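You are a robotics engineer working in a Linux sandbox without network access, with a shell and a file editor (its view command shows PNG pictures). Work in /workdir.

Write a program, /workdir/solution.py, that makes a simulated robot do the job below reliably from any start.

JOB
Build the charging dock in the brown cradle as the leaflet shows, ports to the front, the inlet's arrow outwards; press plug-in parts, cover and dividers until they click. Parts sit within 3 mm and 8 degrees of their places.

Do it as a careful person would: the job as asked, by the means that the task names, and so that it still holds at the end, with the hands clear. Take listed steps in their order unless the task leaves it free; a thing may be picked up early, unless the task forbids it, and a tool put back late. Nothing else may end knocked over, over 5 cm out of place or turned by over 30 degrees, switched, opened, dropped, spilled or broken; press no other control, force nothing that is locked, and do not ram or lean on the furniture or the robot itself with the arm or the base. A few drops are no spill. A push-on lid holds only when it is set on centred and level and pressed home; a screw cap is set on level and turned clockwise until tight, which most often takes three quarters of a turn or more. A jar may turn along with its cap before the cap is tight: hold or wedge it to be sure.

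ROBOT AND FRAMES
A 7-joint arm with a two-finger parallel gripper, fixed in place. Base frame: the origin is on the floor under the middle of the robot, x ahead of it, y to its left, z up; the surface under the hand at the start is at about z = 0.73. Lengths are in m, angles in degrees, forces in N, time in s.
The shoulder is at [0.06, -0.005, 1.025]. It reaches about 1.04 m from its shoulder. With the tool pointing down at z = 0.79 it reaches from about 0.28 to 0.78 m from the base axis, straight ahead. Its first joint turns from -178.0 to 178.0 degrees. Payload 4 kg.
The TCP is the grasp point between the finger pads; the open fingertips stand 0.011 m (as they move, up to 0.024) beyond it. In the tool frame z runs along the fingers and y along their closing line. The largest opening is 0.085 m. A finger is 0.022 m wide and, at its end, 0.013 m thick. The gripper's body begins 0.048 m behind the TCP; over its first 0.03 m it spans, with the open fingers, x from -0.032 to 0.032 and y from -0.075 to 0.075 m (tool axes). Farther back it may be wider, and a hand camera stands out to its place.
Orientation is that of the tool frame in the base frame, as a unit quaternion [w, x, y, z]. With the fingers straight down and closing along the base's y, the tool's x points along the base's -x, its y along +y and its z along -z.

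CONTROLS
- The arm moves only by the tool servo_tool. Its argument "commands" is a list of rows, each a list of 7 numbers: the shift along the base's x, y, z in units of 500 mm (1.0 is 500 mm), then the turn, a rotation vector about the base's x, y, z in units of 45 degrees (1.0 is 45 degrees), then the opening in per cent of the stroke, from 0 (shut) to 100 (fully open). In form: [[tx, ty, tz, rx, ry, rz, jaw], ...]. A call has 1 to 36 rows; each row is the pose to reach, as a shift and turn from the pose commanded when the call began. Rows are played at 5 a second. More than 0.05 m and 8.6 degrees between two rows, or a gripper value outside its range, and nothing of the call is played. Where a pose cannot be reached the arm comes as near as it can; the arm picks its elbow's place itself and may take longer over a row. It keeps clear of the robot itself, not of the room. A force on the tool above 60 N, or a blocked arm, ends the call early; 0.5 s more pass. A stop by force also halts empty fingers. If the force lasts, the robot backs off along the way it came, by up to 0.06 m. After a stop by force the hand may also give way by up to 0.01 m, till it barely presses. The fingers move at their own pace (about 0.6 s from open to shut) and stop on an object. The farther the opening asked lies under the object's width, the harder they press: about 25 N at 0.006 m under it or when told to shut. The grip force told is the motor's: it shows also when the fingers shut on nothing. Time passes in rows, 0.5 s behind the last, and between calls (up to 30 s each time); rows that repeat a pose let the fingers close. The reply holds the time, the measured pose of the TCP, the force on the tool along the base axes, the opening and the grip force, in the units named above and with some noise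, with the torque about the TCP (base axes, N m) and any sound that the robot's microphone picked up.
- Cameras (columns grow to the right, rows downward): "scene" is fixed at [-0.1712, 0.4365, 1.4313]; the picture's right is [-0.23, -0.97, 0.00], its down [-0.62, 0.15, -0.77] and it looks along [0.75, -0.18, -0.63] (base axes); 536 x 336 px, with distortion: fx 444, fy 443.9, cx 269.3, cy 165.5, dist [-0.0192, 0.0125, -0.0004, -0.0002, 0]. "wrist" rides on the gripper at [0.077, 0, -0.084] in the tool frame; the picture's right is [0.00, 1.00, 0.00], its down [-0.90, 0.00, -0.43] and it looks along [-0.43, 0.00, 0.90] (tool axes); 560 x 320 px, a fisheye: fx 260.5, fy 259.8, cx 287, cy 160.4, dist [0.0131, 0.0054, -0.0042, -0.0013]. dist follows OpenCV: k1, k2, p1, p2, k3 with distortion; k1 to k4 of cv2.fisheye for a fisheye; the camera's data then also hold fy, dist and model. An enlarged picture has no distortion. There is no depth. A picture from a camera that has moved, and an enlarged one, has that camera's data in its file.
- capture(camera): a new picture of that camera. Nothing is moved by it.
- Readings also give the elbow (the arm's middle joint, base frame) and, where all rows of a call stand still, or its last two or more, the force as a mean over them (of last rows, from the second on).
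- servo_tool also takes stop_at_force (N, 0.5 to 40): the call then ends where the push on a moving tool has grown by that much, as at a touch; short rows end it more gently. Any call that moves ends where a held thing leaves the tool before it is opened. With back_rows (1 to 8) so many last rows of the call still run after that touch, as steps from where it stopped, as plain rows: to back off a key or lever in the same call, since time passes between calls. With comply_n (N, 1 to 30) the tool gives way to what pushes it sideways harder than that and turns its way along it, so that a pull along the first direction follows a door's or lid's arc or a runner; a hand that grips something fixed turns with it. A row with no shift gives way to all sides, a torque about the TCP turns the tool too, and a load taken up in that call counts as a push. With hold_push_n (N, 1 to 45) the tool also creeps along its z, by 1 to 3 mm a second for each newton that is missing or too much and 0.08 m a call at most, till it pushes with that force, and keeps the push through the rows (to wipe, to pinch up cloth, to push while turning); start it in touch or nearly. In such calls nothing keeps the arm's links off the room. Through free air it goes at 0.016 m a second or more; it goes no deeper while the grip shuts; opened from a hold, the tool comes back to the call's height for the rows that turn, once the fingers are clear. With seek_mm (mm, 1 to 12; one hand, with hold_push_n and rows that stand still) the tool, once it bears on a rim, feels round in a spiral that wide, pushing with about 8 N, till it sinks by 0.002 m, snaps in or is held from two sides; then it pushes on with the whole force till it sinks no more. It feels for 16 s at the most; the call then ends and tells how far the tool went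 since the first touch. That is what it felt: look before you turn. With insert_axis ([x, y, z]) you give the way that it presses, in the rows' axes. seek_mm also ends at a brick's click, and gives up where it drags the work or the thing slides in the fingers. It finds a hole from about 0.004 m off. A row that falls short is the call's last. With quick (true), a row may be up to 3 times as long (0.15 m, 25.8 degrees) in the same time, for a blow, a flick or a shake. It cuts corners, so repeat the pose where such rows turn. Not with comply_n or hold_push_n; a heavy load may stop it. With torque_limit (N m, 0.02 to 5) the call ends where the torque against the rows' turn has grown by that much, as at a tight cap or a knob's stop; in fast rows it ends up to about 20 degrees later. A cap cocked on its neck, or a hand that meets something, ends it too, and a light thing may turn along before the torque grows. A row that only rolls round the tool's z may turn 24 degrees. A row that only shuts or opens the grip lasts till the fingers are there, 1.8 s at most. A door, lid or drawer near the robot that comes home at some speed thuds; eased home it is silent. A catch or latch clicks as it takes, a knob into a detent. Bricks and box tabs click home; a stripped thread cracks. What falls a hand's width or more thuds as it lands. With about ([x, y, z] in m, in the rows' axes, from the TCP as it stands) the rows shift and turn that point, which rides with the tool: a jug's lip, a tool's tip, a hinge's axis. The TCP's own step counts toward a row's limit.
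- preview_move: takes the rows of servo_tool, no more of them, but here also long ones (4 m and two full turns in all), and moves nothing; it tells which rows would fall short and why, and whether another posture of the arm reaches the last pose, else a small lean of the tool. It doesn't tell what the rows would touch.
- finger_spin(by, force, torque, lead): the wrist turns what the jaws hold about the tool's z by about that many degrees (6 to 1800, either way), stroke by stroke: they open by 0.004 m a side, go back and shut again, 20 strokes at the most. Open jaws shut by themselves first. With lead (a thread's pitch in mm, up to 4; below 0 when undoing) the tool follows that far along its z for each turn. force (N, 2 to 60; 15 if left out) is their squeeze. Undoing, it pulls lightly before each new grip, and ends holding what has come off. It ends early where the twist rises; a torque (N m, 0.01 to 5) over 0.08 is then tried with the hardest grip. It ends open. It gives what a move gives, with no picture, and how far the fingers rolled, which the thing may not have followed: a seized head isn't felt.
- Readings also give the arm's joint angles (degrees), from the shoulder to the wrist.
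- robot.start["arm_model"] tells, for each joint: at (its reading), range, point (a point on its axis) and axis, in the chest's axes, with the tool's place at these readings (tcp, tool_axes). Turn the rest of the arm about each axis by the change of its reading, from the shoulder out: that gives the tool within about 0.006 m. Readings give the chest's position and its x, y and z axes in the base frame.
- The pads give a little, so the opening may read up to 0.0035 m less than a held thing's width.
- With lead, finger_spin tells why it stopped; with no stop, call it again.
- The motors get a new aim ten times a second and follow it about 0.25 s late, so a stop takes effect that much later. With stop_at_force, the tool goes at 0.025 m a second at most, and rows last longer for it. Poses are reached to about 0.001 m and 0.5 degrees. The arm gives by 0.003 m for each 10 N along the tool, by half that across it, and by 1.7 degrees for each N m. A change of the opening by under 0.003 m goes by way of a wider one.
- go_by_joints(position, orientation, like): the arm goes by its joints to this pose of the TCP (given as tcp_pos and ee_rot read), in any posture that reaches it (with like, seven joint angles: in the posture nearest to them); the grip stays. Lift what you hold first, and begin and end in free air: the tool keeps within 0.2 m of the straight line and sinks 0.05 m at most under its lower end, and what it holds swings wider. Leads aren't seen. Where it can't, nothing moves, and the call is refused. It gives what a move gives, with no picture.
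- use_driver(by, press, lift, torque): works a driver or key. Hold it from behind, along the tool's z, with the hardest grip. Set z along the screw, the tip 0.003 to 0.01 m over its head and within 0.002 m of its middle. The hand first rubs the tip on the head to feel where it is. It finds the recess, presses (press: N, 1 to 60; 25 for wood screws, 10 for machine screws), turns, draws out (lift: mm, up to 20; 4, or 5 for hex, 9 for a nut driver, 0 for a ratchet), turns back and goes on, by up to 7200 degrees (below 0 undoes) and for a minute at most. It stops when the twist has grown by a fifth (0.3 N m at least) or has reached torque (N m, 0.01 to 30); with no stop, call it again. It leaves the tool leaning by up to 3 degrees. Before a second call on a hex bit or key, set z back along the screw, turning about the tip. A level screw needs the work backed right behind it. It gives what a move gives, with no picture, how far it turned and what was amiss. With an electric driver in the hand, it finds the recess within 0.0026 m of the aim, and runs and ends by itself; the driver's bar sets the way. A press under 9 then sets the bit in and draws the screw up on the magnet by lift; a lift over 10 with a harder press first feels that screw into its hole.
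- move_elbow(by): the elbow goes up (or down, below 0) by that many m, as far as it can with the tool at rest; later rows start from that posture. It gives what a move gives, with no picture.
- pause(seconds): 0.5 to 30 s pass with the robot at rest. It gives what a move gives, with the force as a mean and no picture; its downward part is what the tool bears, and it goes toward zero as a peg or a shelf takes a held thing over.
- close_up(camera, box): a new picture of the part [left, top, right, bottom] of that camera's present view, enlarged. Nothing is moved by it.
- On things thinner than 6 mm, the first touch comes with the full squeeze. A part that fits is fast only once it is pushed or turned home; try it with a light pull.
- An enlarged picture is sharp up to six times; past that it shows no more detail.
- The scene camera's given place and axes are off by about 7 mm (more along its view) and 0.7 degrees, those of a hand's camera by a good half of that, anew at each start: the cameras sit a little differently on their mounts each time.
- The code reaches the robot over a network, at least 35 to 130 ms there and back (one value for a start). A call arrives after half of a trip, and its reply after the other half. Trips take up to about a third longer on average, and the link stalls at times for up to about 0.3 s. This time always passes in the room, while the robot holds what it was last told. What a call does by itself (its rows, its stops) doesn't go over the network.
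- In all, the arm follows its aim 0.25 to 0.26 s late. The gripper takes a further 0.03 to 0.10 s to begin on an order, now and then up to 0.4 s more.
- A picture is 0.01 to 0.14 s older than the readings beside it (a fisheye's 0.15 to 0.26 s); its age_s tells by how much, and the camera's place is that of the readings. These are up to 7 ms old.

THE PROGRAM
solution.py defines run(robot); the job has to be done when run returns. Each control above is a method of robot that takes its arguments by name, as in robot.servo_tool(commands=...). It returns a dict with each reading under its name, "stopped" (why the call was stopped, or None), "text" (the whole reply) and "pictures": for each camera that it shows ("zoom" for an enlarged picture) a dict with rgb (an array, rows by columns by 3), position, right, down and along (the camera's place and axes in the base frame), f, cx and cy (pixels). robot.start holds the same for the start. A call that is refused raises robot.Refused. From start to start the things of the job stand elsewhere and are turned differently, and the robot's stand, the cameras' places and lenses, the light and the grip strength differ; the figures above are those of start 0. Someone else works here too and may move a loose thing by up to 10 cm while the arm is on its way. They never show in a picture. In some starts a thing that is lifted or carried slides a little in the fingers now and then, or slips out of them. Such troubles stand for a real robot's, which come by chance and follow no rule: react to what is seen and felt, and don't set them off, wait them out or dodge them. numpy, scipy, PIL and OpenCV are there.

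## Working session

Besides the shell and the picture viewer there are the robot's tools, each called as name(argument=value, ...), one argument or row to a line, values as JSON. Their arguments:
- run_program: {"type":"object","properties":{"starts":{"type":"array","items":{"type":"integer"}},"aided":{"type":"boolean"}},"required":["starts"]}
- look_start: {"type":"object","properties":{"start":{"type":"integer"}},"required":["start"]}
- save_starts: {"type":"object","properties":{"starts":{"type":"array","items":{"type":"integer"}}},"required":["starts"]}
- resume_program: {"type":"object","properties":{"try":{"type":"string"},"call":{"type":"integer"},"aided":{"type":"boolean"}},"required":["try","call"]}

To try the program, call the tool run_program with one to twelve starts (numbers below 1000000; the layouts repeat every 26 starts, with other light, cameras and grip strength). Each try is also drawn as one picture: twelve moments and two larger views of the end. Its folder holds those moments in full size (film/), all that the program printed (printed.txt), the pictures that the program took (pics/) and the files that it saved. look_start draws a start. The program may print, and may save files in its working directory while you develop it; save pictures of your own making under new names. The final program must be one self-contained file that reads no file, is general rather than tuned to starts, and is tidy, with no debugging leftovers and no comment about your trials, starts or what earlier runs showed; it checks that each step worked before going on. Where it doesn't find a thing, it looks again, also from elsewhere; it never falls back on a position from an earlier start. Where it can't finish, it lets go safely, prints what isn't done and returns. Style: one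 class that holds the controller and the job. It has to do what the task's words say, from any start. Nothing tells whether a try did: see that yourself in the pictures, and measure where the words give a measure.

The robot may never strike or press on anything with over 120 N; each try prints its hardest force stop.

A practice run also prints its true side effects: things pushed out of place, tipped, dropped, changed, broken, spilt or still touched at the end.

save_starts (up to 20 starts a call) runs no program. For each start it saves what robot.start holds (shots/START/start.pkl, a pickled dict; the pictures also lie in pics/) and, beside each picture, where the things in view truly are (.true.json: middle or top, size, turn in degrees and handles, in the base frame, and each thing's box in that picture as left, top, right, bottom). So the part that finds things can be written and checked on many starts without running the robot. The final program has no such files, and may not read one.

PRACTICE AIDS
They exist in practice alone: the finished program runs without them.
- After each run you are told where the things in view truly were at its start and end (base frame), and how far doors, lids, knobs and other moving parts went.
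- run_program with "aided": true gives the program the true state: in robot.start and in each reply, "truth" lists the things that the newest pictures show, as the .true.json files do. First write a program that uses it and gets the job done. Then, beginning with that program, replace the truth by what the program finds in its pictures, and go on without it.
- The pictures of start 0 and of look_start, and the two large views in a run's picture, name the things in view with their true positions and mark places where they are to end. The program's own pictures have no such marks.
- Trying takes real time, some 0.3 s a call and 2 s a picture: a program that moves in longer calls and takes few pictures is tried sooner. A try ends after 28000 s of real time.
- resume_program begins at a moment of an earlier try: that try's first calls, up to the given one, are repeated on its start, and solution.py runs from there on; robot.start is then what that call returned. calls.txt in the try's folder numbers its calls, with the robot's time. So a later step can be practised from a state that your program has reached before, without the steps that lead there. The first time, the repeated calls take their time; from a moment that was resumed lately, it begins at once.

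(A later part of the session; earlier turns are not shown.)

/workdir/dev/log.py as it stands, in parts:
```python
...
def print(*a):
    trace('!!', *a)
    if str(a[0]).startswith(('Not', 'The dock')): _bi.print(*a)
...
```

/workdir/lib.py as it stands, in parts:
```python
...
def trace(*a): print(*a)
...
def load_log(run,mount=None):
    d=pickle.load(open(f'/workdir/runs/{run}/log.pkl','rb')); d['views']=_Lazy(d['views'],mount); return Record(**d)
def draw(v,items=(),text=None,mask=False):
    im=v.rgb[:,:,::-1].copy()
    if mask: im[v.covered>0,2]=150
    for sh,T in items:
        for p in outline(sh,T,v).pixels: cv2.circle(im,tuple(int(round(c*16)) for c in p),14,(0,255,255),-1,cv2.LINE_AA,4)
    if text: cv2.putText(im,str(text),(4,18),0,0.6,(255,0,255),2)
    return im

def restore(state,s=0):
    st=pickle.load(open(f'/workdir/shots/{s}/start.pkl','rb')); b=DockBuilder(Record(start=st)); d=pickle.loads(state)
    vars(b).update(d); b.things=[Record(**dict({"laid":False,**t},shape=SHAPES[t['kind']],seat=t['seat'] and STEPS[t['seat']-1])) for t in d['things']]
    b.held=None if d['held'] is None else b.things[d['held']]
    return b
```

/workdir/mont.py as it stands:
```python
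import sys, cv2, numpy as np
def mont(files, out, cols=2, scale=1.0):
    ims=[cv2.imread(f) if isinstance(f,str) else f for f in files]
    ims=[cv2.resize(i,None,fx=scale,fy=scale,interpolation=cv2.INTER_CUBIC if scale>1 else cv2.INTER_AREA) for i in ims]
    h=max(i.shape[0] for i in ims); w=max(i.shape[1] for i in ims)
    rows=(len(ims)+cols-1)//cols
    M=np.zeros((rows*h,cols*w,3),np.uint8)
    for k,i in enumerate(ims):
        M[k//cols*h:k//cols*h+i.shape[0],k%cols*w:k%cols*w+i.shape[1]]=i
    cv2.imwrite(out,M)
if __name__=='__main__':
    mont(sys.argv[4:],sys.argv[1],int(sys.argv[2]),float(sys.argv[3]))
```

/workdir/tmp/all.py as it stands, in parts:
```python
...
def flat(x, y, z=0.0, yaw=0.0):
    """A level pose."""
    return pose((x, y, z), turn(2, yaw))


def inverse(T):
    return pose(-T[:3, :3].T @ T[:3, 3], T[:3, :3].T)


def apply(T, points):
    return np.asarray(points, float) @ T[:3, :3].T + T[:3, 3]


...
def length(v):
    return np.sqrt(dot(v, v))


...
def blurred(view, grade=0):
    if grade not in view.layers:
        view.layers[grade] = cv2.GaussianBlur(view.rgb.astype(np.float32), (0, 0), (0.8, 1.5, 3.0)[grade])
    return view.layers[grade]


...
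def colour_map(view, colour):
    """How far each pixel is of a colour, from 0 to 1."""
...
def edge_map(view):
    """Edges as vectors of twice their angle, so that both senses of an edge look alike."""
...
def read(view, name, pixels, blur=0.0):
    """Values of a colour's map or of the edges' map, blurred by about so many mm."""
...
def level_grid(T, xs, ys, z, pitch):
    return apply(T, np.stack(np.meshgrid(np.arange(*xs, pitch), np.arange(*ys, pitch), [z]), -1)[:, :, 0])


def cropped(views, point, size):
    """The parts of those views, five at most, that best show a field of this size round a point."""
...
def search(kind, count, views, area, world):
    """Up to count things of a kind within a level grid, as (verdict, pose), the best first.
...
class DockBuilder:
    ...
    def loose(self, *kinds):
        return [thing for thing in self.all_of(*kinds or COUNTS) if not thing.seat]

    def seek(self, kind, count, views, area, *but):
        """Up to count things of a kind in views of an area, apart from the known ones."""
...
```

View /workdir/tmp/a.png

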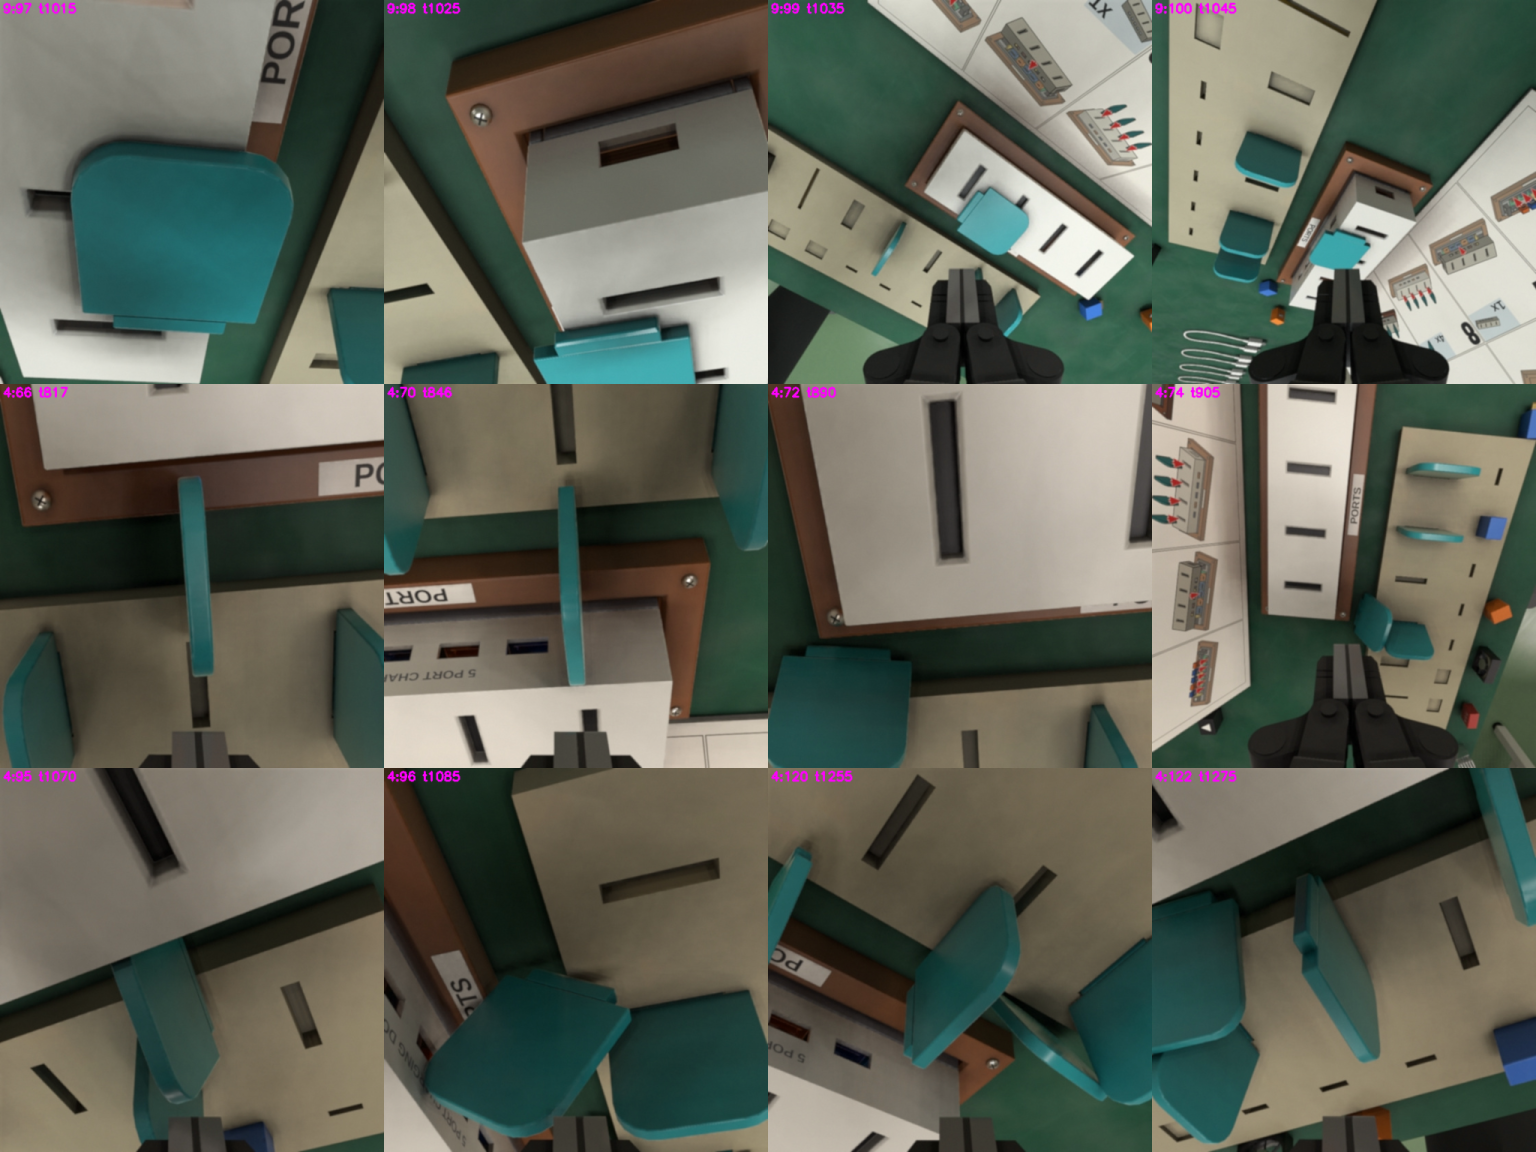

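```bash
cd /workdir; cat > t52.py <<'E'
from lib import *
import re
N={'case':'dock case','board':'main board','inlet':'mains inlet','wall':'insulating wall','fan':'small fan','fuse':'fuse carrier','sink':'heat sink','blue':'blue port module','orange':'orange port module','cover':'dock cover','divider':'teal divider'}
for f in sorted(glob.glob('runs/02[234]*/trace.txt')):
    run=f.split('/')[1]; txt=open(f).read()
    sl=re.findall(r'(\d+) !! The (\w+) has slipped',txt)
    if not sl: continue
    L=load_log(run).views.L; ts=np.array([l['t'] for l in L])
    for t,k in sl:
        t=float(t); n=int(np.searchsorted(ts,t+0.6)); 
        if n>=len(L): continue
        cr=[T for kk,T,s in L[n]['things'] if kk=='cradle'][0]; Bi=inverse(cr)
        forced=bool(re.search(r'DROP',''.join(l for l in txt.splitlines() if l[:4].strip().isdigit() and t-8<float(l[:4])<=t)))
        pick=apply(Bi,L[n-1]['point']); pred=apply(Bi,L[n]['point'])
        seq=' '.join('%d%s'%(i,'w' if L[i]['size']>300 else 's' if L[i]['size']==280 else '') for i in range(n,min(n+7,len(L))))
        before=[np.array(x['centre'])*1000 for l in L[:n][-25:] for x in l['truth'] or () if x['name']==N[k]]
        new=[(x['tilt'],apply(Bi,np.array(x['centre'])*1000).round()) for l in L[n:n+7] for x in l['truth'] or () if x['name']==N[k] and min([length(np.array(x['centre'])*1000-b) for b in before]+[99])>3]
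        print(run,int(t),k,'F'*forced,'from',pick.round()[:2],'noted',pred.round()[:2],'lies',new[0] if new else None,'|',seq)
E
python3 t52.py
```

```text
022_start12 578 inlet  from [-66. -57.] noted [-79.   0.] lies (18, array([-76.,   4.,  35.])) | 46 47 48 49 50 51 52
022_start12 1821 blue  from [-254. -160.] noted [-23. -25.] lies (90, array([-138., -226.,    8.])) | 122 123 124w 125w 126w 127s 128s
023_start10 539 inlet  from [178. -55.] noted [177. -55.] lies (0, array([-81.,   1.,  66.])) | 58 59 60 61 62 63 64
023_start10 1798 blue  from [184. -65.] noted [184. -66.] lies (0, array([-47., -16.,  64.])) | 156 157 158 159 160 161 162
023_start10 2036 blue  from [-253. -157.] noted [-148.  -91.] lies (90, array([-142., -125.,   22.])) | 179 180 181 182 183 184 185
023_start10 2106 blue  from [184. -65.] noted [-253. -157.] lies (90, array([-308.,    3.,    8.])) | 185 186 187w 188w 189w 190 191
023_start10 2309 blue  from [-252. -157.] noted [-156.  -92.] lies (90, array([-251.,  -34.,    8.])) | 205 206 207w 208w 209w 210 211
023_start11 1831 divider  from [ -14. -105.] noted [ -14. -105.] lies None | 201 202 203w 204w 205w 206s 207s
023_start13 278 board  from [228.  60.] noted [5. 1.] lies (0, array([ 4.,  1., 24.])) | 33 34 35 36 37 38 39
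023_start13 1561 divider  from [ -10. -104.] noted [ -10. -105.] lies None | 161 162 163w 164w 165w 166 167
023_start13 1712 divider  from [ -57. -110.] noted [ -58. -111.] lies (90, array([ -32., -146.,   16.])) | 186 187 188w 189w 190w 191s 192s
023_start4 871 inlet  from [-259.  110.] noted [-239.   62.] lies (90, array([-247.,   62.,    9.])) | 82 83 84 85 86 87 88
023_start4 1281 orange  from [ -88. -193.] noted [-52. -96.] lies (90, array([ -53., -205.,    8.])) | 123 124 125w 126w 127w 128 129
023_start7 673 fuse  from [-342.  -96.] noted [-152.  -16.] lies (90, array([-169.,  -25.,    5.])) | 68 69 70 71 72 73 74
023_start9 476 case  from [-240.   -2.] noted [-240.   -2.] lies (0, array([ 0.,  0., 53.])) | 53 54 55 56 57 58 59
024_start10 259 case F from [-238.    1.] noted [-63.   0.] lies (0, array([-62.,  11.,  24.])) | 24 25 26 27 28 29 30
024_start10 406 wall F from [-204. -101.] noted [-178.  -81.] lies (90, array([-161.,  -81.,   15.])) | 39 40 41 42 43 44 45
024_start10 500 wall  from [-204. -101.] noted [-203. -101.] lies (90, array([-226., -104.,   15.])) | 45 46 47 48 49 50 51
024_start10 648 wall F from [-204. -101.] noted [-108.  -30.] lies (180, array([-107.,  -25.,   32.])) | 54 55 56 57 58 59 60
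024_start10 755 cover F from [ 214. -150.] noted [ 22. -15.] lies (34, array([ 18., -35.,  45.])) | 64 65 66 67 68 69 70
024_start10 1701 cover F from [ 18. -35.] noted [ 16. -29.] lies (62, array([  8., -51.,  45.])) | 142 143 144 145w 146w 147w 148s
024_start14 551 fuse  from [-167. -208.] noted [ -82. -161.] lies (90, array([-112., -219.,    5.])) | 54 55 56w 57w 58w 59 60
024_start14 818 blue  from [-254. -159.] noted [-47. -48.] lies (90, array([ 20., -59.,   9.])) | 77 78 79w 80w 81w 82 83
024_start14 1186 blue  from [-186.   -6.] noted [-181.  -60.] lies (90, array([-174.,  -43.,    9.])) | 104 105 106 107 108 109 110
024_start14 1523 blue  from [-254. -159.] noted [-130.  -78.] lies (90, array([-222.,  -47.,    9.])) | 125 126 127w 128w 129w 130 131
024_start15 1268 cover  from [ 247. -122.] noted [1. 0.] lies (0, array([ 247., -116.,   18.])) | 110 111 112w 113w 114w 115 116
024_start16 263 case  from [-232.  -14.] noted [-213.  -65.] lies (42, array([-207.,  -52.,   26.])) | 28 29 30 31w 32w 33w 34s
024_start16 1378 fan  from [-346.  -90.] noted [73.  3.] lies (86, array([ 43., -14.,  39.])) | 168 169 170 171 172 173 174
024_start16 1995 blue  from [158. -57.] noted [ 48. -78.] lies (90, array([ 99., -74.,   9.])) | 222 223 224w 225w 226w 227 228
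024_start17 694 orange  from [172. -54.] noted [-20. -16.] lies (141, array([-25., -52.,  22.])) | 69 70 71 72 73 74 75
024_start17 1088 blue  from [-336. -206.] noted [-236. -173.] lies (90, array([-263., -977., -722.])) | 95 96 97w 98w 99w 100s 101s
024_start4 332 wall F from [-204. -101.] noted [-119.  -38.] lies (27, array([-114.,  -38.,   15.])) | 33 34 35 36 37 38 39
024_start4 417 wall F from [-113.  -38.] noted [-101.  -28.] lies (75, array([-121.,  -39.,   13.])) | 38 39 40 41 42 43 44
024_start4 695 cover F from [ 217. -105.] noted [105. -51.] lies (26, array([103., -39.,  29.])) | 55 56 57 58 59 60 61
024_start4 810 divider F from [ -63. -101.] noted [-64. -69.] lies (7, array([-62., -57.,  40.])) | 66 67 68 69 70 71 72
024_start4 879 divider F from [-63. -58.] noted [-64. -31.] lies (14, array([-116., -101.,   35.])) | 72 73 74w 75w 76w 77s 78s
024_start4 1053 divider F from [  30. -101.] noted [  3. -72.] lies None | 94 95 96 97w 98w 99w 100s
024_start4 1237 divider F from [ -16. -102.] noted [-51. -28.] lies None | 118 119 120 121 122 123 124
024_start9 614 board F from [310. -33.] noted [52. -7.] lies (0, array([56., -5., 34.])) | 59 60 61 62 63 64 65
024_start9 714 wall F from [-185. -102.] noted [-123.  -49.] lies (180, array([-123.,   20.,   16.])) | 69 70 71 72 73 74 75
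024_start9 881 divider F from [ -44. -100.] noted [-48. -83.] lies (0, array([-50., -83.,  41.])) | 85 86 87 88 89 90 91
024_start9 932 divider F from [-50. -84.] noted [-53. -69.] lies (4, array([-54., -61.,  42.])) | 90 91 92 93 94 95 96
024_start9 1001 divider F from [-54. -61.] noted [-62. -24.] lies (0, array([-64., -23.,  83.])) | 96 97 98 99w 100w 101w 102s
```

```bash
cd /workdir; cat > t53.py <<'E'
# finder test on moments after drops: t53.py [case numbers]
from lib import *
CASES=[('024_start9',(99,100,101),'divider'),('024_start4',(74,75,76),'divider'),('024_start4',(97,98,99),'divider'),('024_start4',(118,119,120,121),'divider'),
 ('024_start4',(66,67),'divider'),('023_start11',(203,204,205),'divider'),('023_start13',(163,164,165),'divider'),('023_start13',(188,189,190),'divider'),
 ('024_start16',(28,29),'case'),('024_start16',(31,32,33),'case'),('024_start10',(142,143),'cover'),('024_start10',(145,146,147),'cover'),('024_start10',(64,65),'cover'),('024_start4',(55,56),'cover'),
 ('024_start17',(74,75),'orange'),('024_start17',(69,70),'orange'),('024_start4',(33,34),'wall'),('024_start4',(38,39),'wall'),('024_start9',(59,60),'board'),('024_start16',(168,169),'fan'),
 ('024_start14',(79,80,81),'blue'),('024_start14',(56,57,58),'fuse'),('024_start15',(112,113,114),'cover'),('023_start4',(125,126,127),'orange')]
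def setup(k):
    run,nums,kind=CASES[k]; d=load_log(run); views=[d.views[n] for n in nums]; l=views[-1].log; b=restore(l['state'],int(run.split('start')[1])); b.mirages={}
    ts=b.loose(kind); lost=[t for t in ts if t.pose is None]
    th=lost[0] if lost else min(ts,key=lambda t:length(apply(t.pose,t.shape.middle)-l['point']))
    th.pose=None; reach=130+th.shape.size.max()/2 if l['size']>300 else l['size']/3
    return b,th,views,level_grid(flat(*l['point'][:2],b.bench[2,3]),*[(-reach,reach)]*2,0,3 if l['size']>300 else 2)
if __name__=='__main__':
    ims=[]
    for k in map(int,sys.argv[1:]) if sys.argv[1:] else range(len(CASES)):
        b,th,views,area=setup(k); t0=time.time(); f=b.seek(th.kind,1,views,area,th); Bi=inverse(b.bench)
        print(k,CASES[k][0][2:],th.kind,*['%.2f %s z-axis %s'%(s,apply(Bi@T,th.shape.middle).round(),(Bi@T)[:3,2]) for s,T in f],'%.1fs'%(time.time()-t0),flush=True)
        for v in views[:2] if len(views)<3 else views[1:3]:
            if f:
                c=cropped([v],apply(f[0][1],th.shape.middle),45+1.3*th.shape.size.max()); v=c[0] if c else v
            ims.append(cv2.resize(draw(v,[(th.shape,T) for s,T in f],'%d %.2f'%(k,f[0][0] if f else 0)),(256,256)))
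    mont(ims,'tmp/a.png',6,1)
E
time python3 t53.py
```

```text
0 4_start9 divider 0.39 [-30. -35.  45.] z-axis [ 0.03 -0.07  1.  ] 3.1s
1 4_start4 divider 0.00 [ -63. -100.   35.] z-axis [-0.01 -0.03  1.  ] 3.3s
2 4_start4 divider 0.38 [-166.  -92.   17.] z-axis [ 0.96 -0.27 -0.01] 5.2s
3 4_start4 divider 0.00 [ -15. -101.   35.] z-axis [0.01 0.02 1.  ] 0.5s
4 4_start4 divider 0.75 [-62. -57.  40.] z-axis [0.01 0.12 0.99] 1.7s
5 3_start11 divider 0.82 [  23. -106.   16.] z-axis [1.   0.01 0.01] 3.1s
6 3_start13 divider 0.56 [ -10. -110.   40.] z-axis [-0.01 -0.01 -1.  ] 7.6s
7 3_start13 divider 0.77 [ -32. -147.   16.] z-axis [ 0.5  -0.87  0.01] 3.0s
8 4_start16 case 1.6s
9 4_start16 case 0.39 [-448.   74.    9.] z-axis [ 0. -0.  1.] 2.9s
10 4_start10 cover 0.43 [ -30. -115.   36.] z-axis [-0.55  0.22  0.81] 2.2s
11 4_start10 cover 3.6s
12 4_start10 cover 0.85 [ 19. -35.  45.] z-axis [-0.   -0.56  0.83] 2.1s
13 4_start4 cover 0.85 [105. -39.  29.] z-axis [ 0.43 -0.01  0.9 ] 1.4s
14 4_start17 orange 0.80 [-25. -56.  17.] z-axis [0.   0.62 0.79] 1.7s
15 4_start17 orange 0.76 [-27. -55.  17.] z-axis [-0.02  0.64  0.77] 1.6s
16 4_start4 wall 0.85 [-113.  -38.   15.] z-axis [0.44 0.01 0.9 ] 2.2s
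17 4_start4 wall 0.82 [-120.  -39.   13.] z-axis [0.54 0.79 0.28] 1.7s
18 4_start9 board 0.83 [56. -5. 34.] z-axis [-0. -0.  1.] 2.1s
19 4_start16 fan 0.65 [ 44. -15.  40.] z-axis [0.01 0.07 1.  ] 5.9s
20 4_start14 blue 0.70 [ 20. -59.   9.] z-axis [-0.98  0.18 -0.  ] 1.8s
21 4_start14 fuse 0.77 [-112. -219.    5.] z-axis [-0.15  0.99  0.03] 1.6s
22 4_start15 cover 0.62 [   8. -196.   54.] z-axis [ 0.07 -0.04  1.  ] 2.6s
23 3_start4 orange 0.77 [ -53. -205.    8.] z-axis [0.19 0.98 0.01] 3.8s
real	1m8.802s
user	1m12.314s
sys	0m1.439s
```

View /workdir/tmp/a.png

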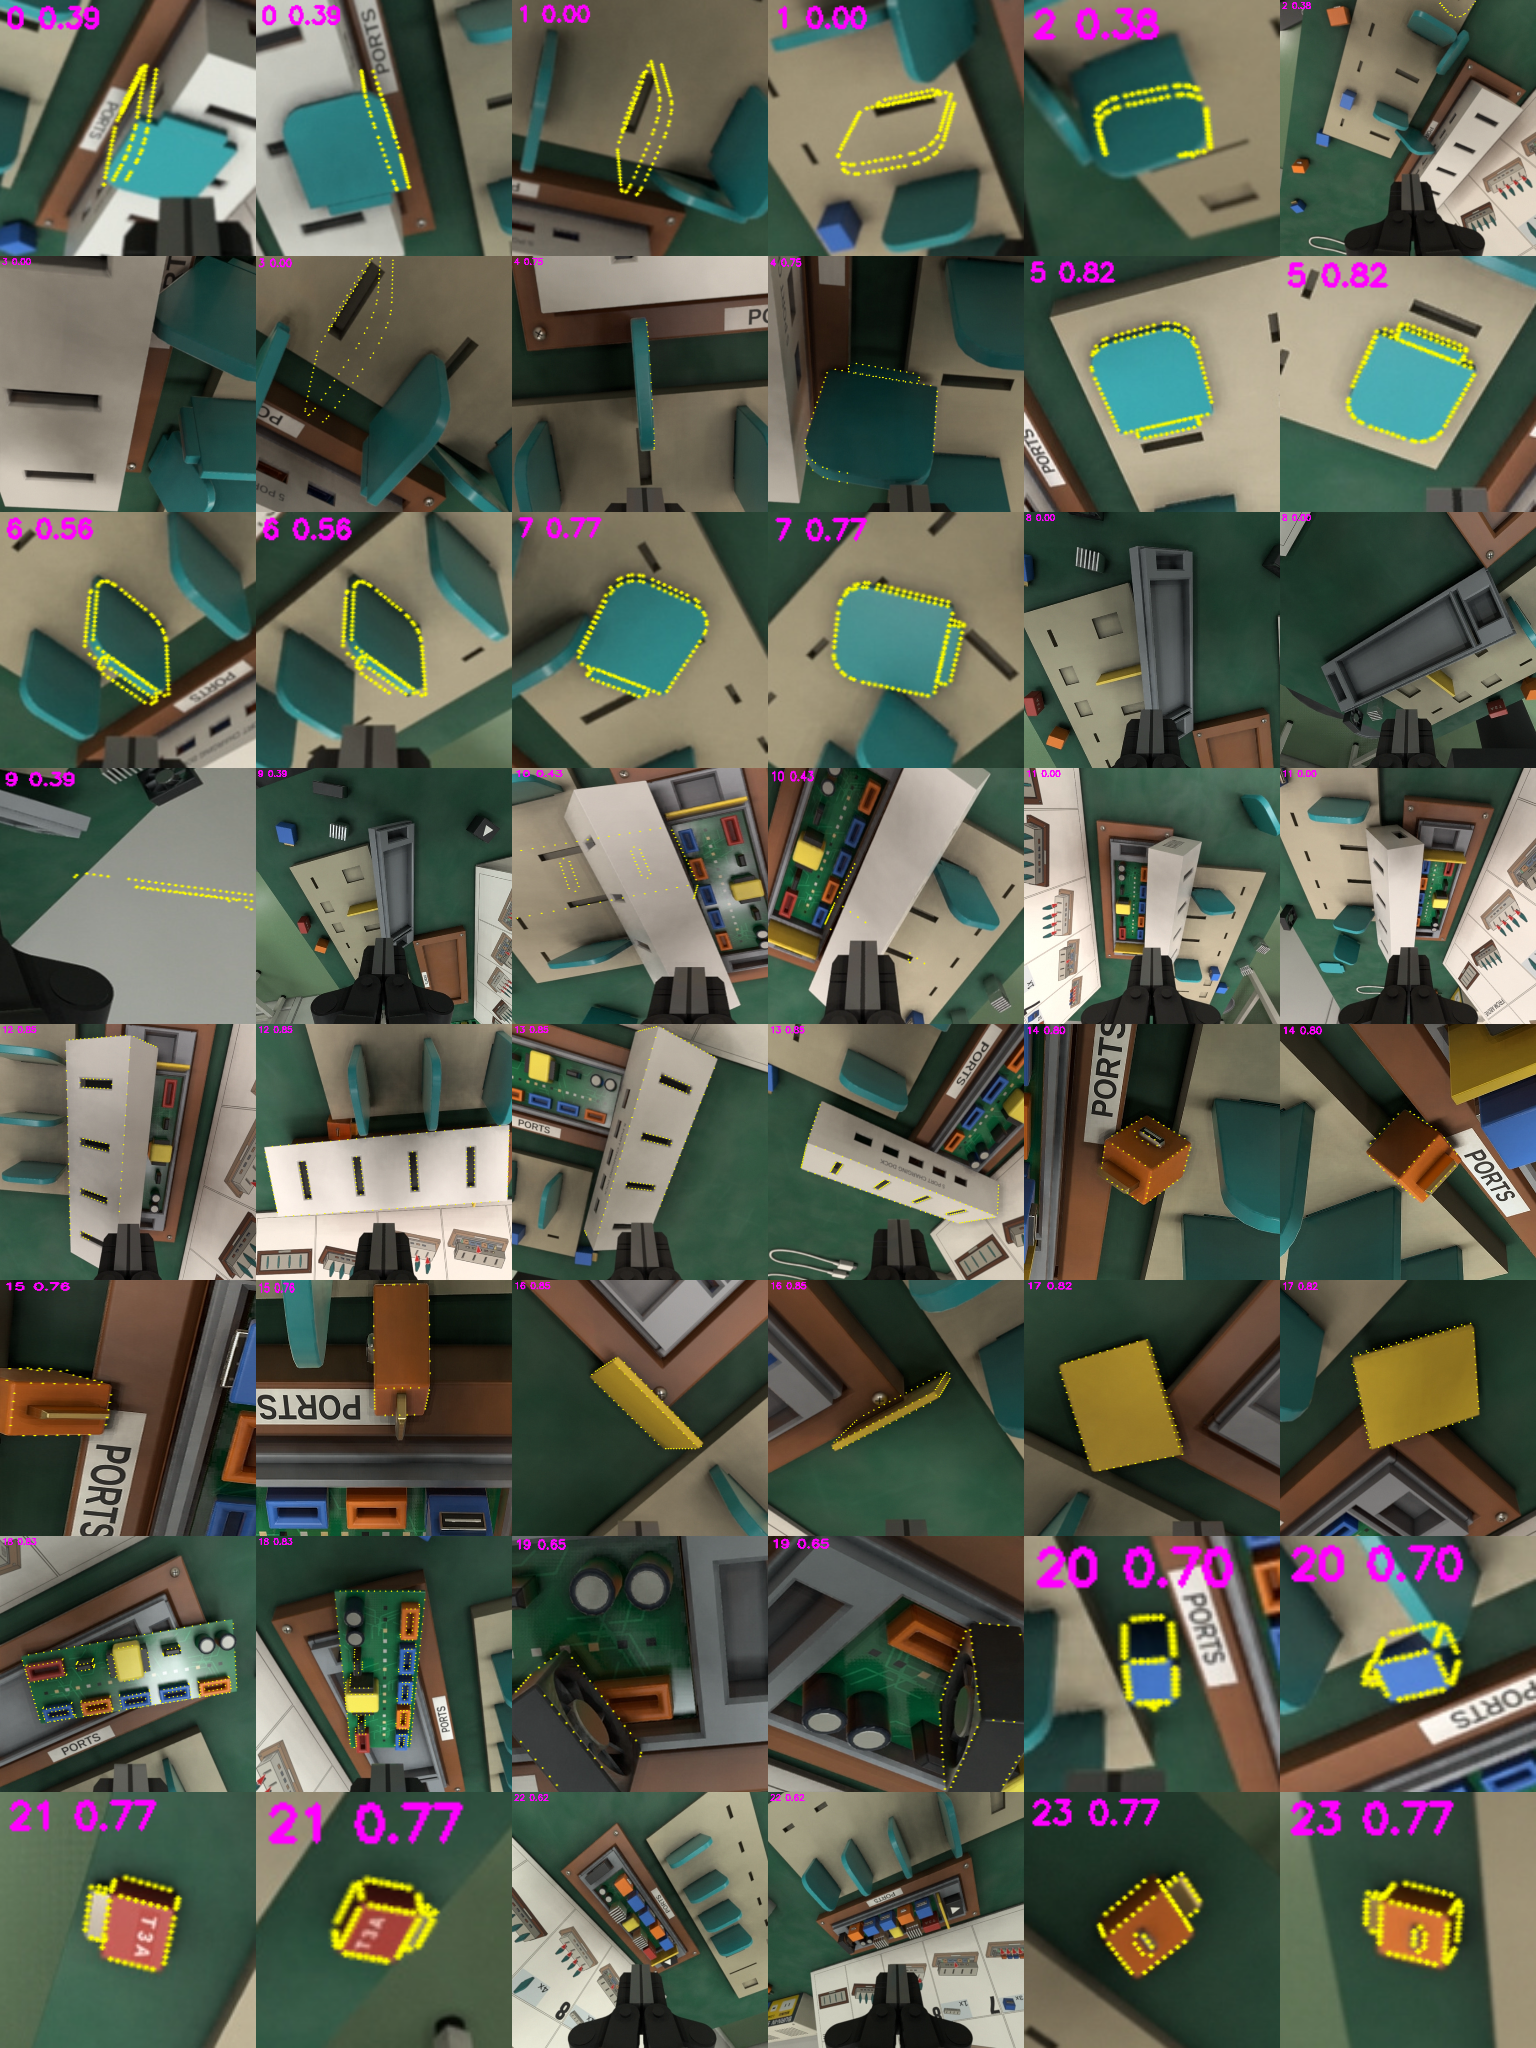

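```bash
cd /workdir; cat > t54.py <<'E'
from lib import *
ims=[]
for run,ns in (('024_start17',(69,74,75,76,79,66,67)),('024_start14',()),('023_start4',(128,129)),):
    d=load_log(run)
    for n in ns:
        v=d.views[n]; c=cropped([v],v.log['point'],60)[0]
        m=colour_map(c,'orange'); h,s,b=cv2.split(cv2.cvtColor(blurred(c),cv2.COLOR_RGB2HSV)); e=length(edge_map(c))
        k=2*int(1.5*c.f/c.distance)+1
        rel=np.clip((h-np.median(h[m>0.5])-4)/5,0,1)*(h<70)*(s>0.3)
        row=[c.rgb[...,::-1]]+[cv2.cvtColor((255*np.clip(x,0,1)).astype(np.uint8),cv2.COLOR_GRAY2BGR) for x in (m,rel,cv2.dilate(e,np.ones((k,k))))]
        ims+= [cv2.resize(x,(170,170)) for x in row]
mont(ims,'tmp/a.png',8,1)
E
python3 t54.py
```

```text
(no output)
```

View /workdir/tmp/a.png

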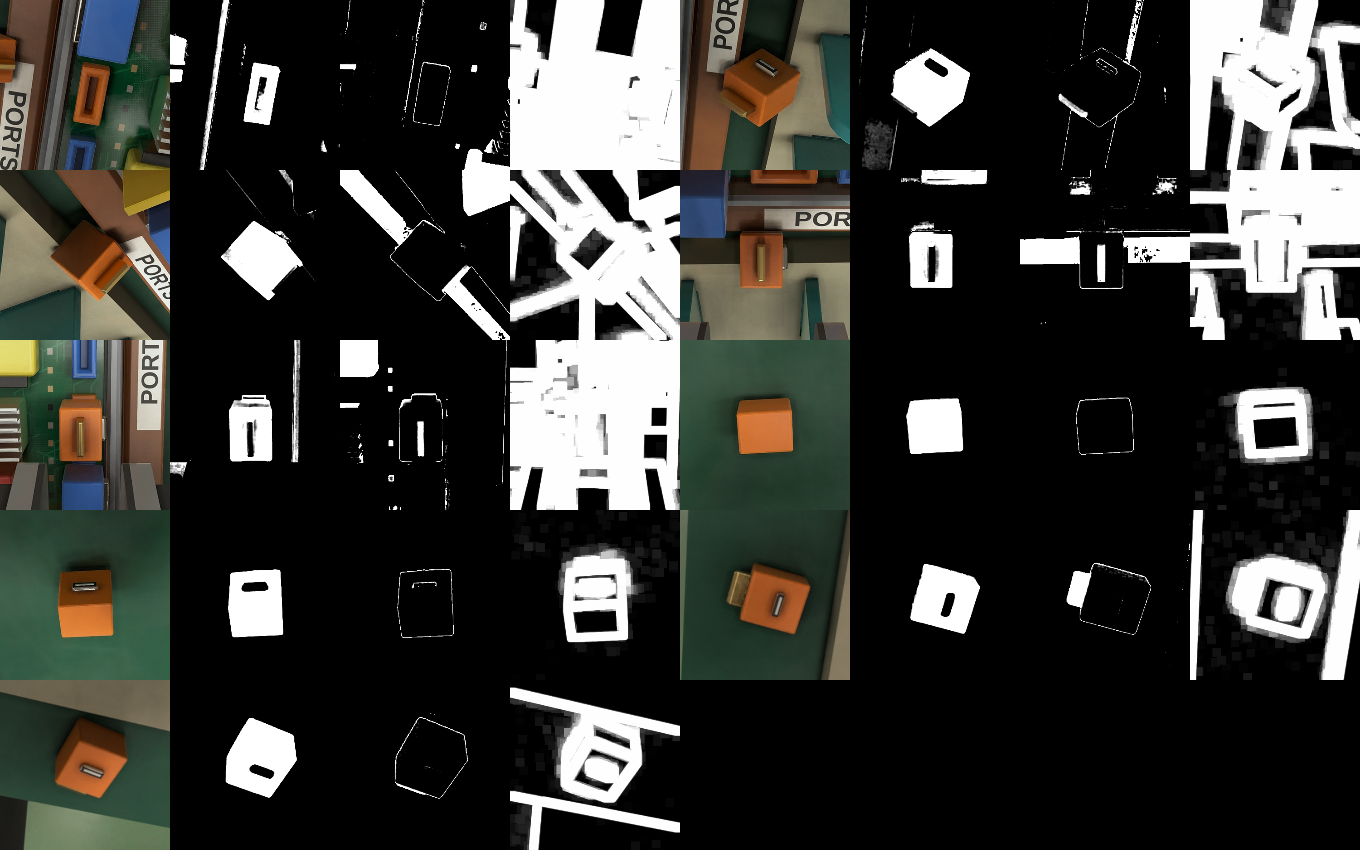

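```bash
cd /workdir; wc -l src/*.py; cat build.sh; cat src/10_geom.py src/15_arm.py
```

```text
   147 src/10_geom.py
   120 src/15_arm.py
    69 src/20_shapes.py
   143 src/25_models.py
   167 src/30_edges.py
   326 src/35_find.py
   119 src/40_grips.py
   489 src/60_job.py
   333 src/70_handle.py
  1913 total
#!/bin/bash
cd /workdir; cat src/*.py $(for d in "$@"; do echo dev/$d.py; done) > solution.py; python3 -m py_compile solution.py && wc -l solution.py
import functools
import itertools
from types import SimpleNamespace as Record

import cv2
import numpy as np
from scipy import ndimage
from scipy.spatial.transform import Rotation

cv2.setNumThreads(1)


# ---------------------------------------------------------------- geometry

def turn(axis, degrees):
    """Rotation matrix about axis 0, 1 or 2."""
    c, s = np.cos(np.radians(degrees)), np.sin(np.radians(degrees))
    i, j = (axis + 1) % 3, (axis + 2) % 3
    R = np.eye(3)
    R[i, i], R[i, j], R[j, i], R[j, j] = c, -s, s, c
    return R


def pose(p=(0, 0, 0), R=np.eye(3)):
    T = np.eye(4)
    T[:3, :3], T[:3, 3] = R, p
    return T


def flat(x, y, z=0.0, yaw=0.0):
    """A level pose."""
    return pose((x, y, z), turn(2, yaw))


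def inverse(T):
    return pose(-T[:3, :3].T @ T[:3, 3], T[:3, :3].T)


def apply(T, points):
    return np.asarray(points, float) @ T[:3, :3].T + T[:3, 3]


def shifted(T, d):
    return pose(T[:3, 3] + d, T[:3, :3])


def rotation(vector):
    """Rotation matrix of a rotation vector in degrees."""
    return Rotation.from_rotvec(vector, degrees=True).as_matrix()


def rotation_vector(R):
    return Rotation.from_matrix(R).as_rotvec(degrees=True)


def angle_between(A, B):
    return np.degrees(np.arccos(np.clip((np.sum(A[:3, :3] * B[:3, :3]) - 1) / 2, -1, 1)))


def yaw_of(T):
    return np.degrees(np.arctan2(T[1, 0], T[0, 0]))


def tilt_of(T):
    return np.degrees(np.arccos(np.clip(T[2, 2], -1, 1)))


def wrapped(degrees):
    return (degrees + 180) % 360 - 180


def dot(a, b):
    return np.einsum('...i,...i', a, b)


def length(v):
    return np.sqrt(dot(v, v))


def unit(v):
    return v / np.maximum(length(v), 1e-9)[..., None]


# A set of boxes is an array of rows: middle (3), half sizes (3), axes (3 x 3, row by row).

SIGNS = np.array(list(itertools.product((-1.0, 1.0), repeat=3)))
NO_BOXES = np.zeros((0, 15))


def box(middle, size, R=np.eye(3)):
    return np.concatenate([middle, np.divide(size, 2), np.ravel(R)])[None]


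def placed(boxes, T):
    """Boxes moved by a pose; or each of several sets of boxes moved by its own pose."""
    R = T[..., None, :3, :3]
    middles, axes = (R @ boxes[..., :3, None])[..., 0] + T[..., None, :3, 3], R @ boxes[..., 6:].reshape(*boxes.shape[:-1], 3, 3)
    return np.concatenate([middles, boxes[..., 3:6], axes.reshape(*boxes.shape[:-1], 9)], -1)


def grown(boxes, by):
    return np.hstack([boxes[:, :3], boxes[:, 3:6] + by, boxes[:, 6:]])


def corners(boxes):
    axes = boxes[:, 6:].reshape(-1, 3, 3)
    return boxes[:, None, :3] + (SIGNS * boxes[:, None, 3:6]) @ axes.transpose(0, 2, 1)


def gaps(first, second, far=25.0):
    """For each of the first boxes, its distance from the second ones by separating axes; below 0 where they overlap."""
    least = np.full(len(first), float(far))
    spans = [(np.abs(b[:, 6:].reshape(-1, 3, 3)) @ b[:, 3:6, None])[..., 0] for b in (first, second)]
    for other, reach in zip(second, spans[1]):
        near = np.nonzero((np.abs(first[:, :3] - other[:3]) - spans[0] - reach).max(1) < least)[0]
        if len(near):
            A, B = first[near, 6:].reshape(-1, 3, 3).transpose(0, 2, 1), other[6:].reshape(3, 3).T
            across = np.cross(A[:, :, None], B).reshape(-1, 9, 3)
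            across = np.where(np.linalg.norm(across, axis=2, keepdims=True) > 0.05, unit(across), A[:, :1])
            axes = np.concatenate([A, np.broadcast_to(B, A.shape), across], 1)
            room = (np.abs(axes @ (first[near, :3] - other[:3])[..., None])
                    - np.abs(axes @ A.transpose(0, 2, 1)) @ first[near, 3:6, None] - np.abs(axes @ B.T) @ other[3:6, None])
            least[near] = np.minimum(least[near], room.max((1, 2)))
    return least


def gap(first, second, far=25.0):
    """The least distance between two sets of boxes."""
    return gaps(*sorted((first, second), key=len, reverse=True), far).min(initial=far)


def hidden(points, eye, boxes):
    """Which points have one of the boxes between them and the eye."""
    if not len(points):
        return np.zeros(0, bool)
    axes = boxes[:, 6:].reshape(-1, 3, 3)
    start = np.einsum('bi,bij->jb', eye - boxes[:, :3], axes)[..., None]

    def crossed(these, ends, margin):
        way, half = axes[these].transpose(2, 0, 1) @ (ends - eye).T + 1e-9, boxes[these, 3:6].T[..., None] + margin
        a, b = (-half - start[:, these]) / way, (half - start[:, these]) / way
        enter, leave = np.minimum(a, b).max(0), np.maximum(a, b).min(0)
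        return (enter < leave) & (enter < 1) & (leave > 0)

    middle = points.mean(0, keepdims=True)
    near = crossed(slice(None), middle, length(points - middle).max())[:, 0]
    return crossed(near, points, 0).any(0)


# ---------------------------------------------------------------- arm and hand

UPPER_ARM, FOREARM, WRIST_TO_TCP = 420.8, 314.3, 309.5
SWIVELS = np.array([0.0, 12, -12, 25, -25, 40, -40])
CAMERA_AXES = np.array([[0, 1, 0], [-0.9019, 0, -0.4319], [-0.4319, 0, 0.9019]]).T
CAMERA_ON_TOOL = pose((77, 0, -84), Rotation.from_matrix(CAMERA_AXES).as_matrix())
STROKE = 85.0


def turns(axis, degrees):
    """Rotation matrices about axis 0, 1 or 2, for an array of angles."""
    c, s = np.cos(np.radians(degrees)), np.sin(np.radians(degrees))
    i, j = (axis + 1) % 3, (axis + 2) % 3
    R = np.zeros(np.shape(degrees) + (3, 3))
    R[..., axis, axis], R[..., i, i], R[..., i, j], R[..., j, i], R[..., j, j] = 1, c, -s, s, c
    return R


def pointing(heading, pitch):
    """The tool's axes, with the camera behind it and the fingers pitched from straight down towards the heading."""
    return turn(2, heading) @ turn(1, -pitch) @ np.diag([-1.0, 1, -1])


def tool_at(arm, q):
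    """The tool's pose at these joint angles, leaving out the links' small sideways offsets."""
    upper = turn(2, q[0]) @ turn(1, q[1])
    lower = upper @ turn(2, -q[2]) @ turn(1, q[3])
    R = lower @ turn(2, -q[4]) @ turn(1, q[5]) @ turn(2, 180 - q[6])
    return pose(arm.shoulder + UPPER_ARM * upper[:, 2] + FOREARM * lower[:, 2] + WRIST_TO_TCP * R[:, 2], R)


def postures(arm, tools, spare=5):
    """Joint angles for tool poses, one set for each elbow swivel and wrist flip, and the strain of each set.

    The strain is infinite unless all joints have so many degrees to spare and the arm stays ahead of the camera's mast.
    """
    tools = np.reshape(tools, (-1, 4, 4))
    wrist = tools[:, :3, 3] - WRIST_TO_TCP * tools[:, :3, 2] - arm.shoulder
    reach = np.linalg.norm(wrist, axis=1)

    def angle(cosine):
        return np.degrees(np.arccos(np.clip(cosine, -1, 1)))

    def euler(R):
        return (np.degrees(np.arctan2(R[..., 1, 2], R[..., 0, 2])), angle(R[..., 2, 2]),
                -np.degrees(np.arctan2(R[..., 2, 1], -R[..., 2, 0])))

    elbow = angle((reach ** 2 - UPPER_ARM ** 2 - FOREARM ** 2) / (2 * UPPER_ARM * FOREARM))[:, None]
    inner = angle((UPPER_ARM ** 2 + reach ** 2 - FOREARM ** 2) / (2 * UPPER_ARM * reach))[:, None]
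    line = turns(2, np.degrees(np.arctan2(wrist[:, 1], wrist[:, 0]))) @ turns(1, angle(wrist[:, 2] / reach))
    upper = line[:, None] @ turns(2, SWIVELS) @ turns(1, -inner)
    hand = (upper @ turns(1, elbow)).swapaxes(-1, -2) @ tools[:, None, :3, :3] @ turn(2, 180)
    q = np.stack([*euler(upper), elbow + 0 * SWIVELS, *euler(hand)], -1) * (1, 1, 1, 1, -1, 1, 1)
    q = np.concatenate([q, wrapped(q * (1, 1, 1, 1, 1, -1, 1) + (0, 0, 0, 0, 180, 0, 180))], 1)
    room = np.minimum(q - arm.limits[:, 0], arm.limits[:, 1] - q)
    room[..., 3] = np.minimum(q[..., 3] - 10, arm.limits[3, 1] - q[..., 3])
    ahead = np.tile(np.minimum(UPPER_ARM * upper[..., 0, 2], wrist[:, :1]), 2) + arm.shoulder[0]
    room = np.concatenate([room, np.abs(q[..., 5:6]) - 6, np.abs(q[..., 1:2]), 5 + ahead[..., None] / 4], -1)
    strain = np.maximum(20 - room, 0).sum(-1) / 15 + np.tile(np.abs(SWIVELS), 2) / 40 + np.abs(q[..., 4]) / 150
    fit = (room.min(-1) > spare) & (np.hypot(wrist[:, 0], wrist[:, 1]) > 205 + 5 * spare)[:, None]
    return q, np.where(fit, strain, np.inf)


def strain_of(arm, tools):
    """How hard it is to hold each pose; infinite where it is out of reach."""
    return postures(arm, tools)[1].min(1)


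def tip_of(opening):
    """How far the fingertips stand beyond the TCP."""
    return 24.2 - 57.15 + np.sqrt(57.15 ** 2 - (opening / 2 - 6.2) ** 2)


def span(x, y, z):
    """A box from its ranges."""
    return box(np.mean([x, y, z], 1), np.abs(np.diff([x, y, z])[:, 0]))


WRIST = np.vstack([span((-32, 32), (-40, 40), (-100, -48)), span((-45, 45), (-46, 46), (-360, -98)),
                   span((38, 99), (-18, 18), (-130, -84)), span((-55, -30), (-25, 25), (-123, -82)),
                   span((38, 80), (-48, 48), (-170, -135))])


def finger_boxes(opening, shut_to=None):
    """The room that the fingers and their links take while they go from one opening to a smaller one."""
    shut_to = opening if shut_to is None else shut_to
    a, b, tip, back = shut_to / 2, opening / 2, max(tip_of(shut_to), tip_of(opening)), tip_of(opening)
    links = span((-20, 20), (-63 - 0.3 * b, 63 + 0.3 * b), (-100, -42))
    return np.vstack([span((-wide, wide), (side * inner, side * outer), depth) for side in (-1, 1)
                      for wide, inner, outer, depth in ((11, a, b + 8, (tip - 6, tip)), (11, a, b + 13.5, (back - 38, tip - 5)),
                                                        (20, a, b + 33, (back - 50, tip - 38)),
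                                                        (14, a + 25, b + 37, (back - 50, tip - 29)),
                                                        (20, a, 50 + 0.6 * b, (-48, tip - 46)))] + [links])


def hand_boxes(opening, shut_to=None):
    return np.vstack([finger_boxes(opening, shut_to), WRIST])


def camera_of(picture):
    axes = np.array([picture['right'], picture['down'], picture['along']]).T
    return pose(1000 * np.array(picture['position']), Rotation.from_matrix(axes).as_matrix())


def outlook(point, heading, slant, distance, up):
    """The tool's pose for looking at a point, so that it lies some degrees above the picture's middle."""
    R = pointing(heading, slant + up - np.degrees(np.arccos(CAMERA_ON_TOOL[2, 2])))
    return pose(point - distance * pointing(heading, slant)[:, 2] - R @ CAMERA_ON_TOOL[:3, 3], R)


def drawn_back(tools):
    """The tool's poses with its fingers just clear of what they would grip."""
    return tools @ flat(0, 0, -28)


def hovering(tools):
    """The tool's poses from which it goes to a grip."""
    return flat(0, 0, 18) @ drawn_back(tools)
```

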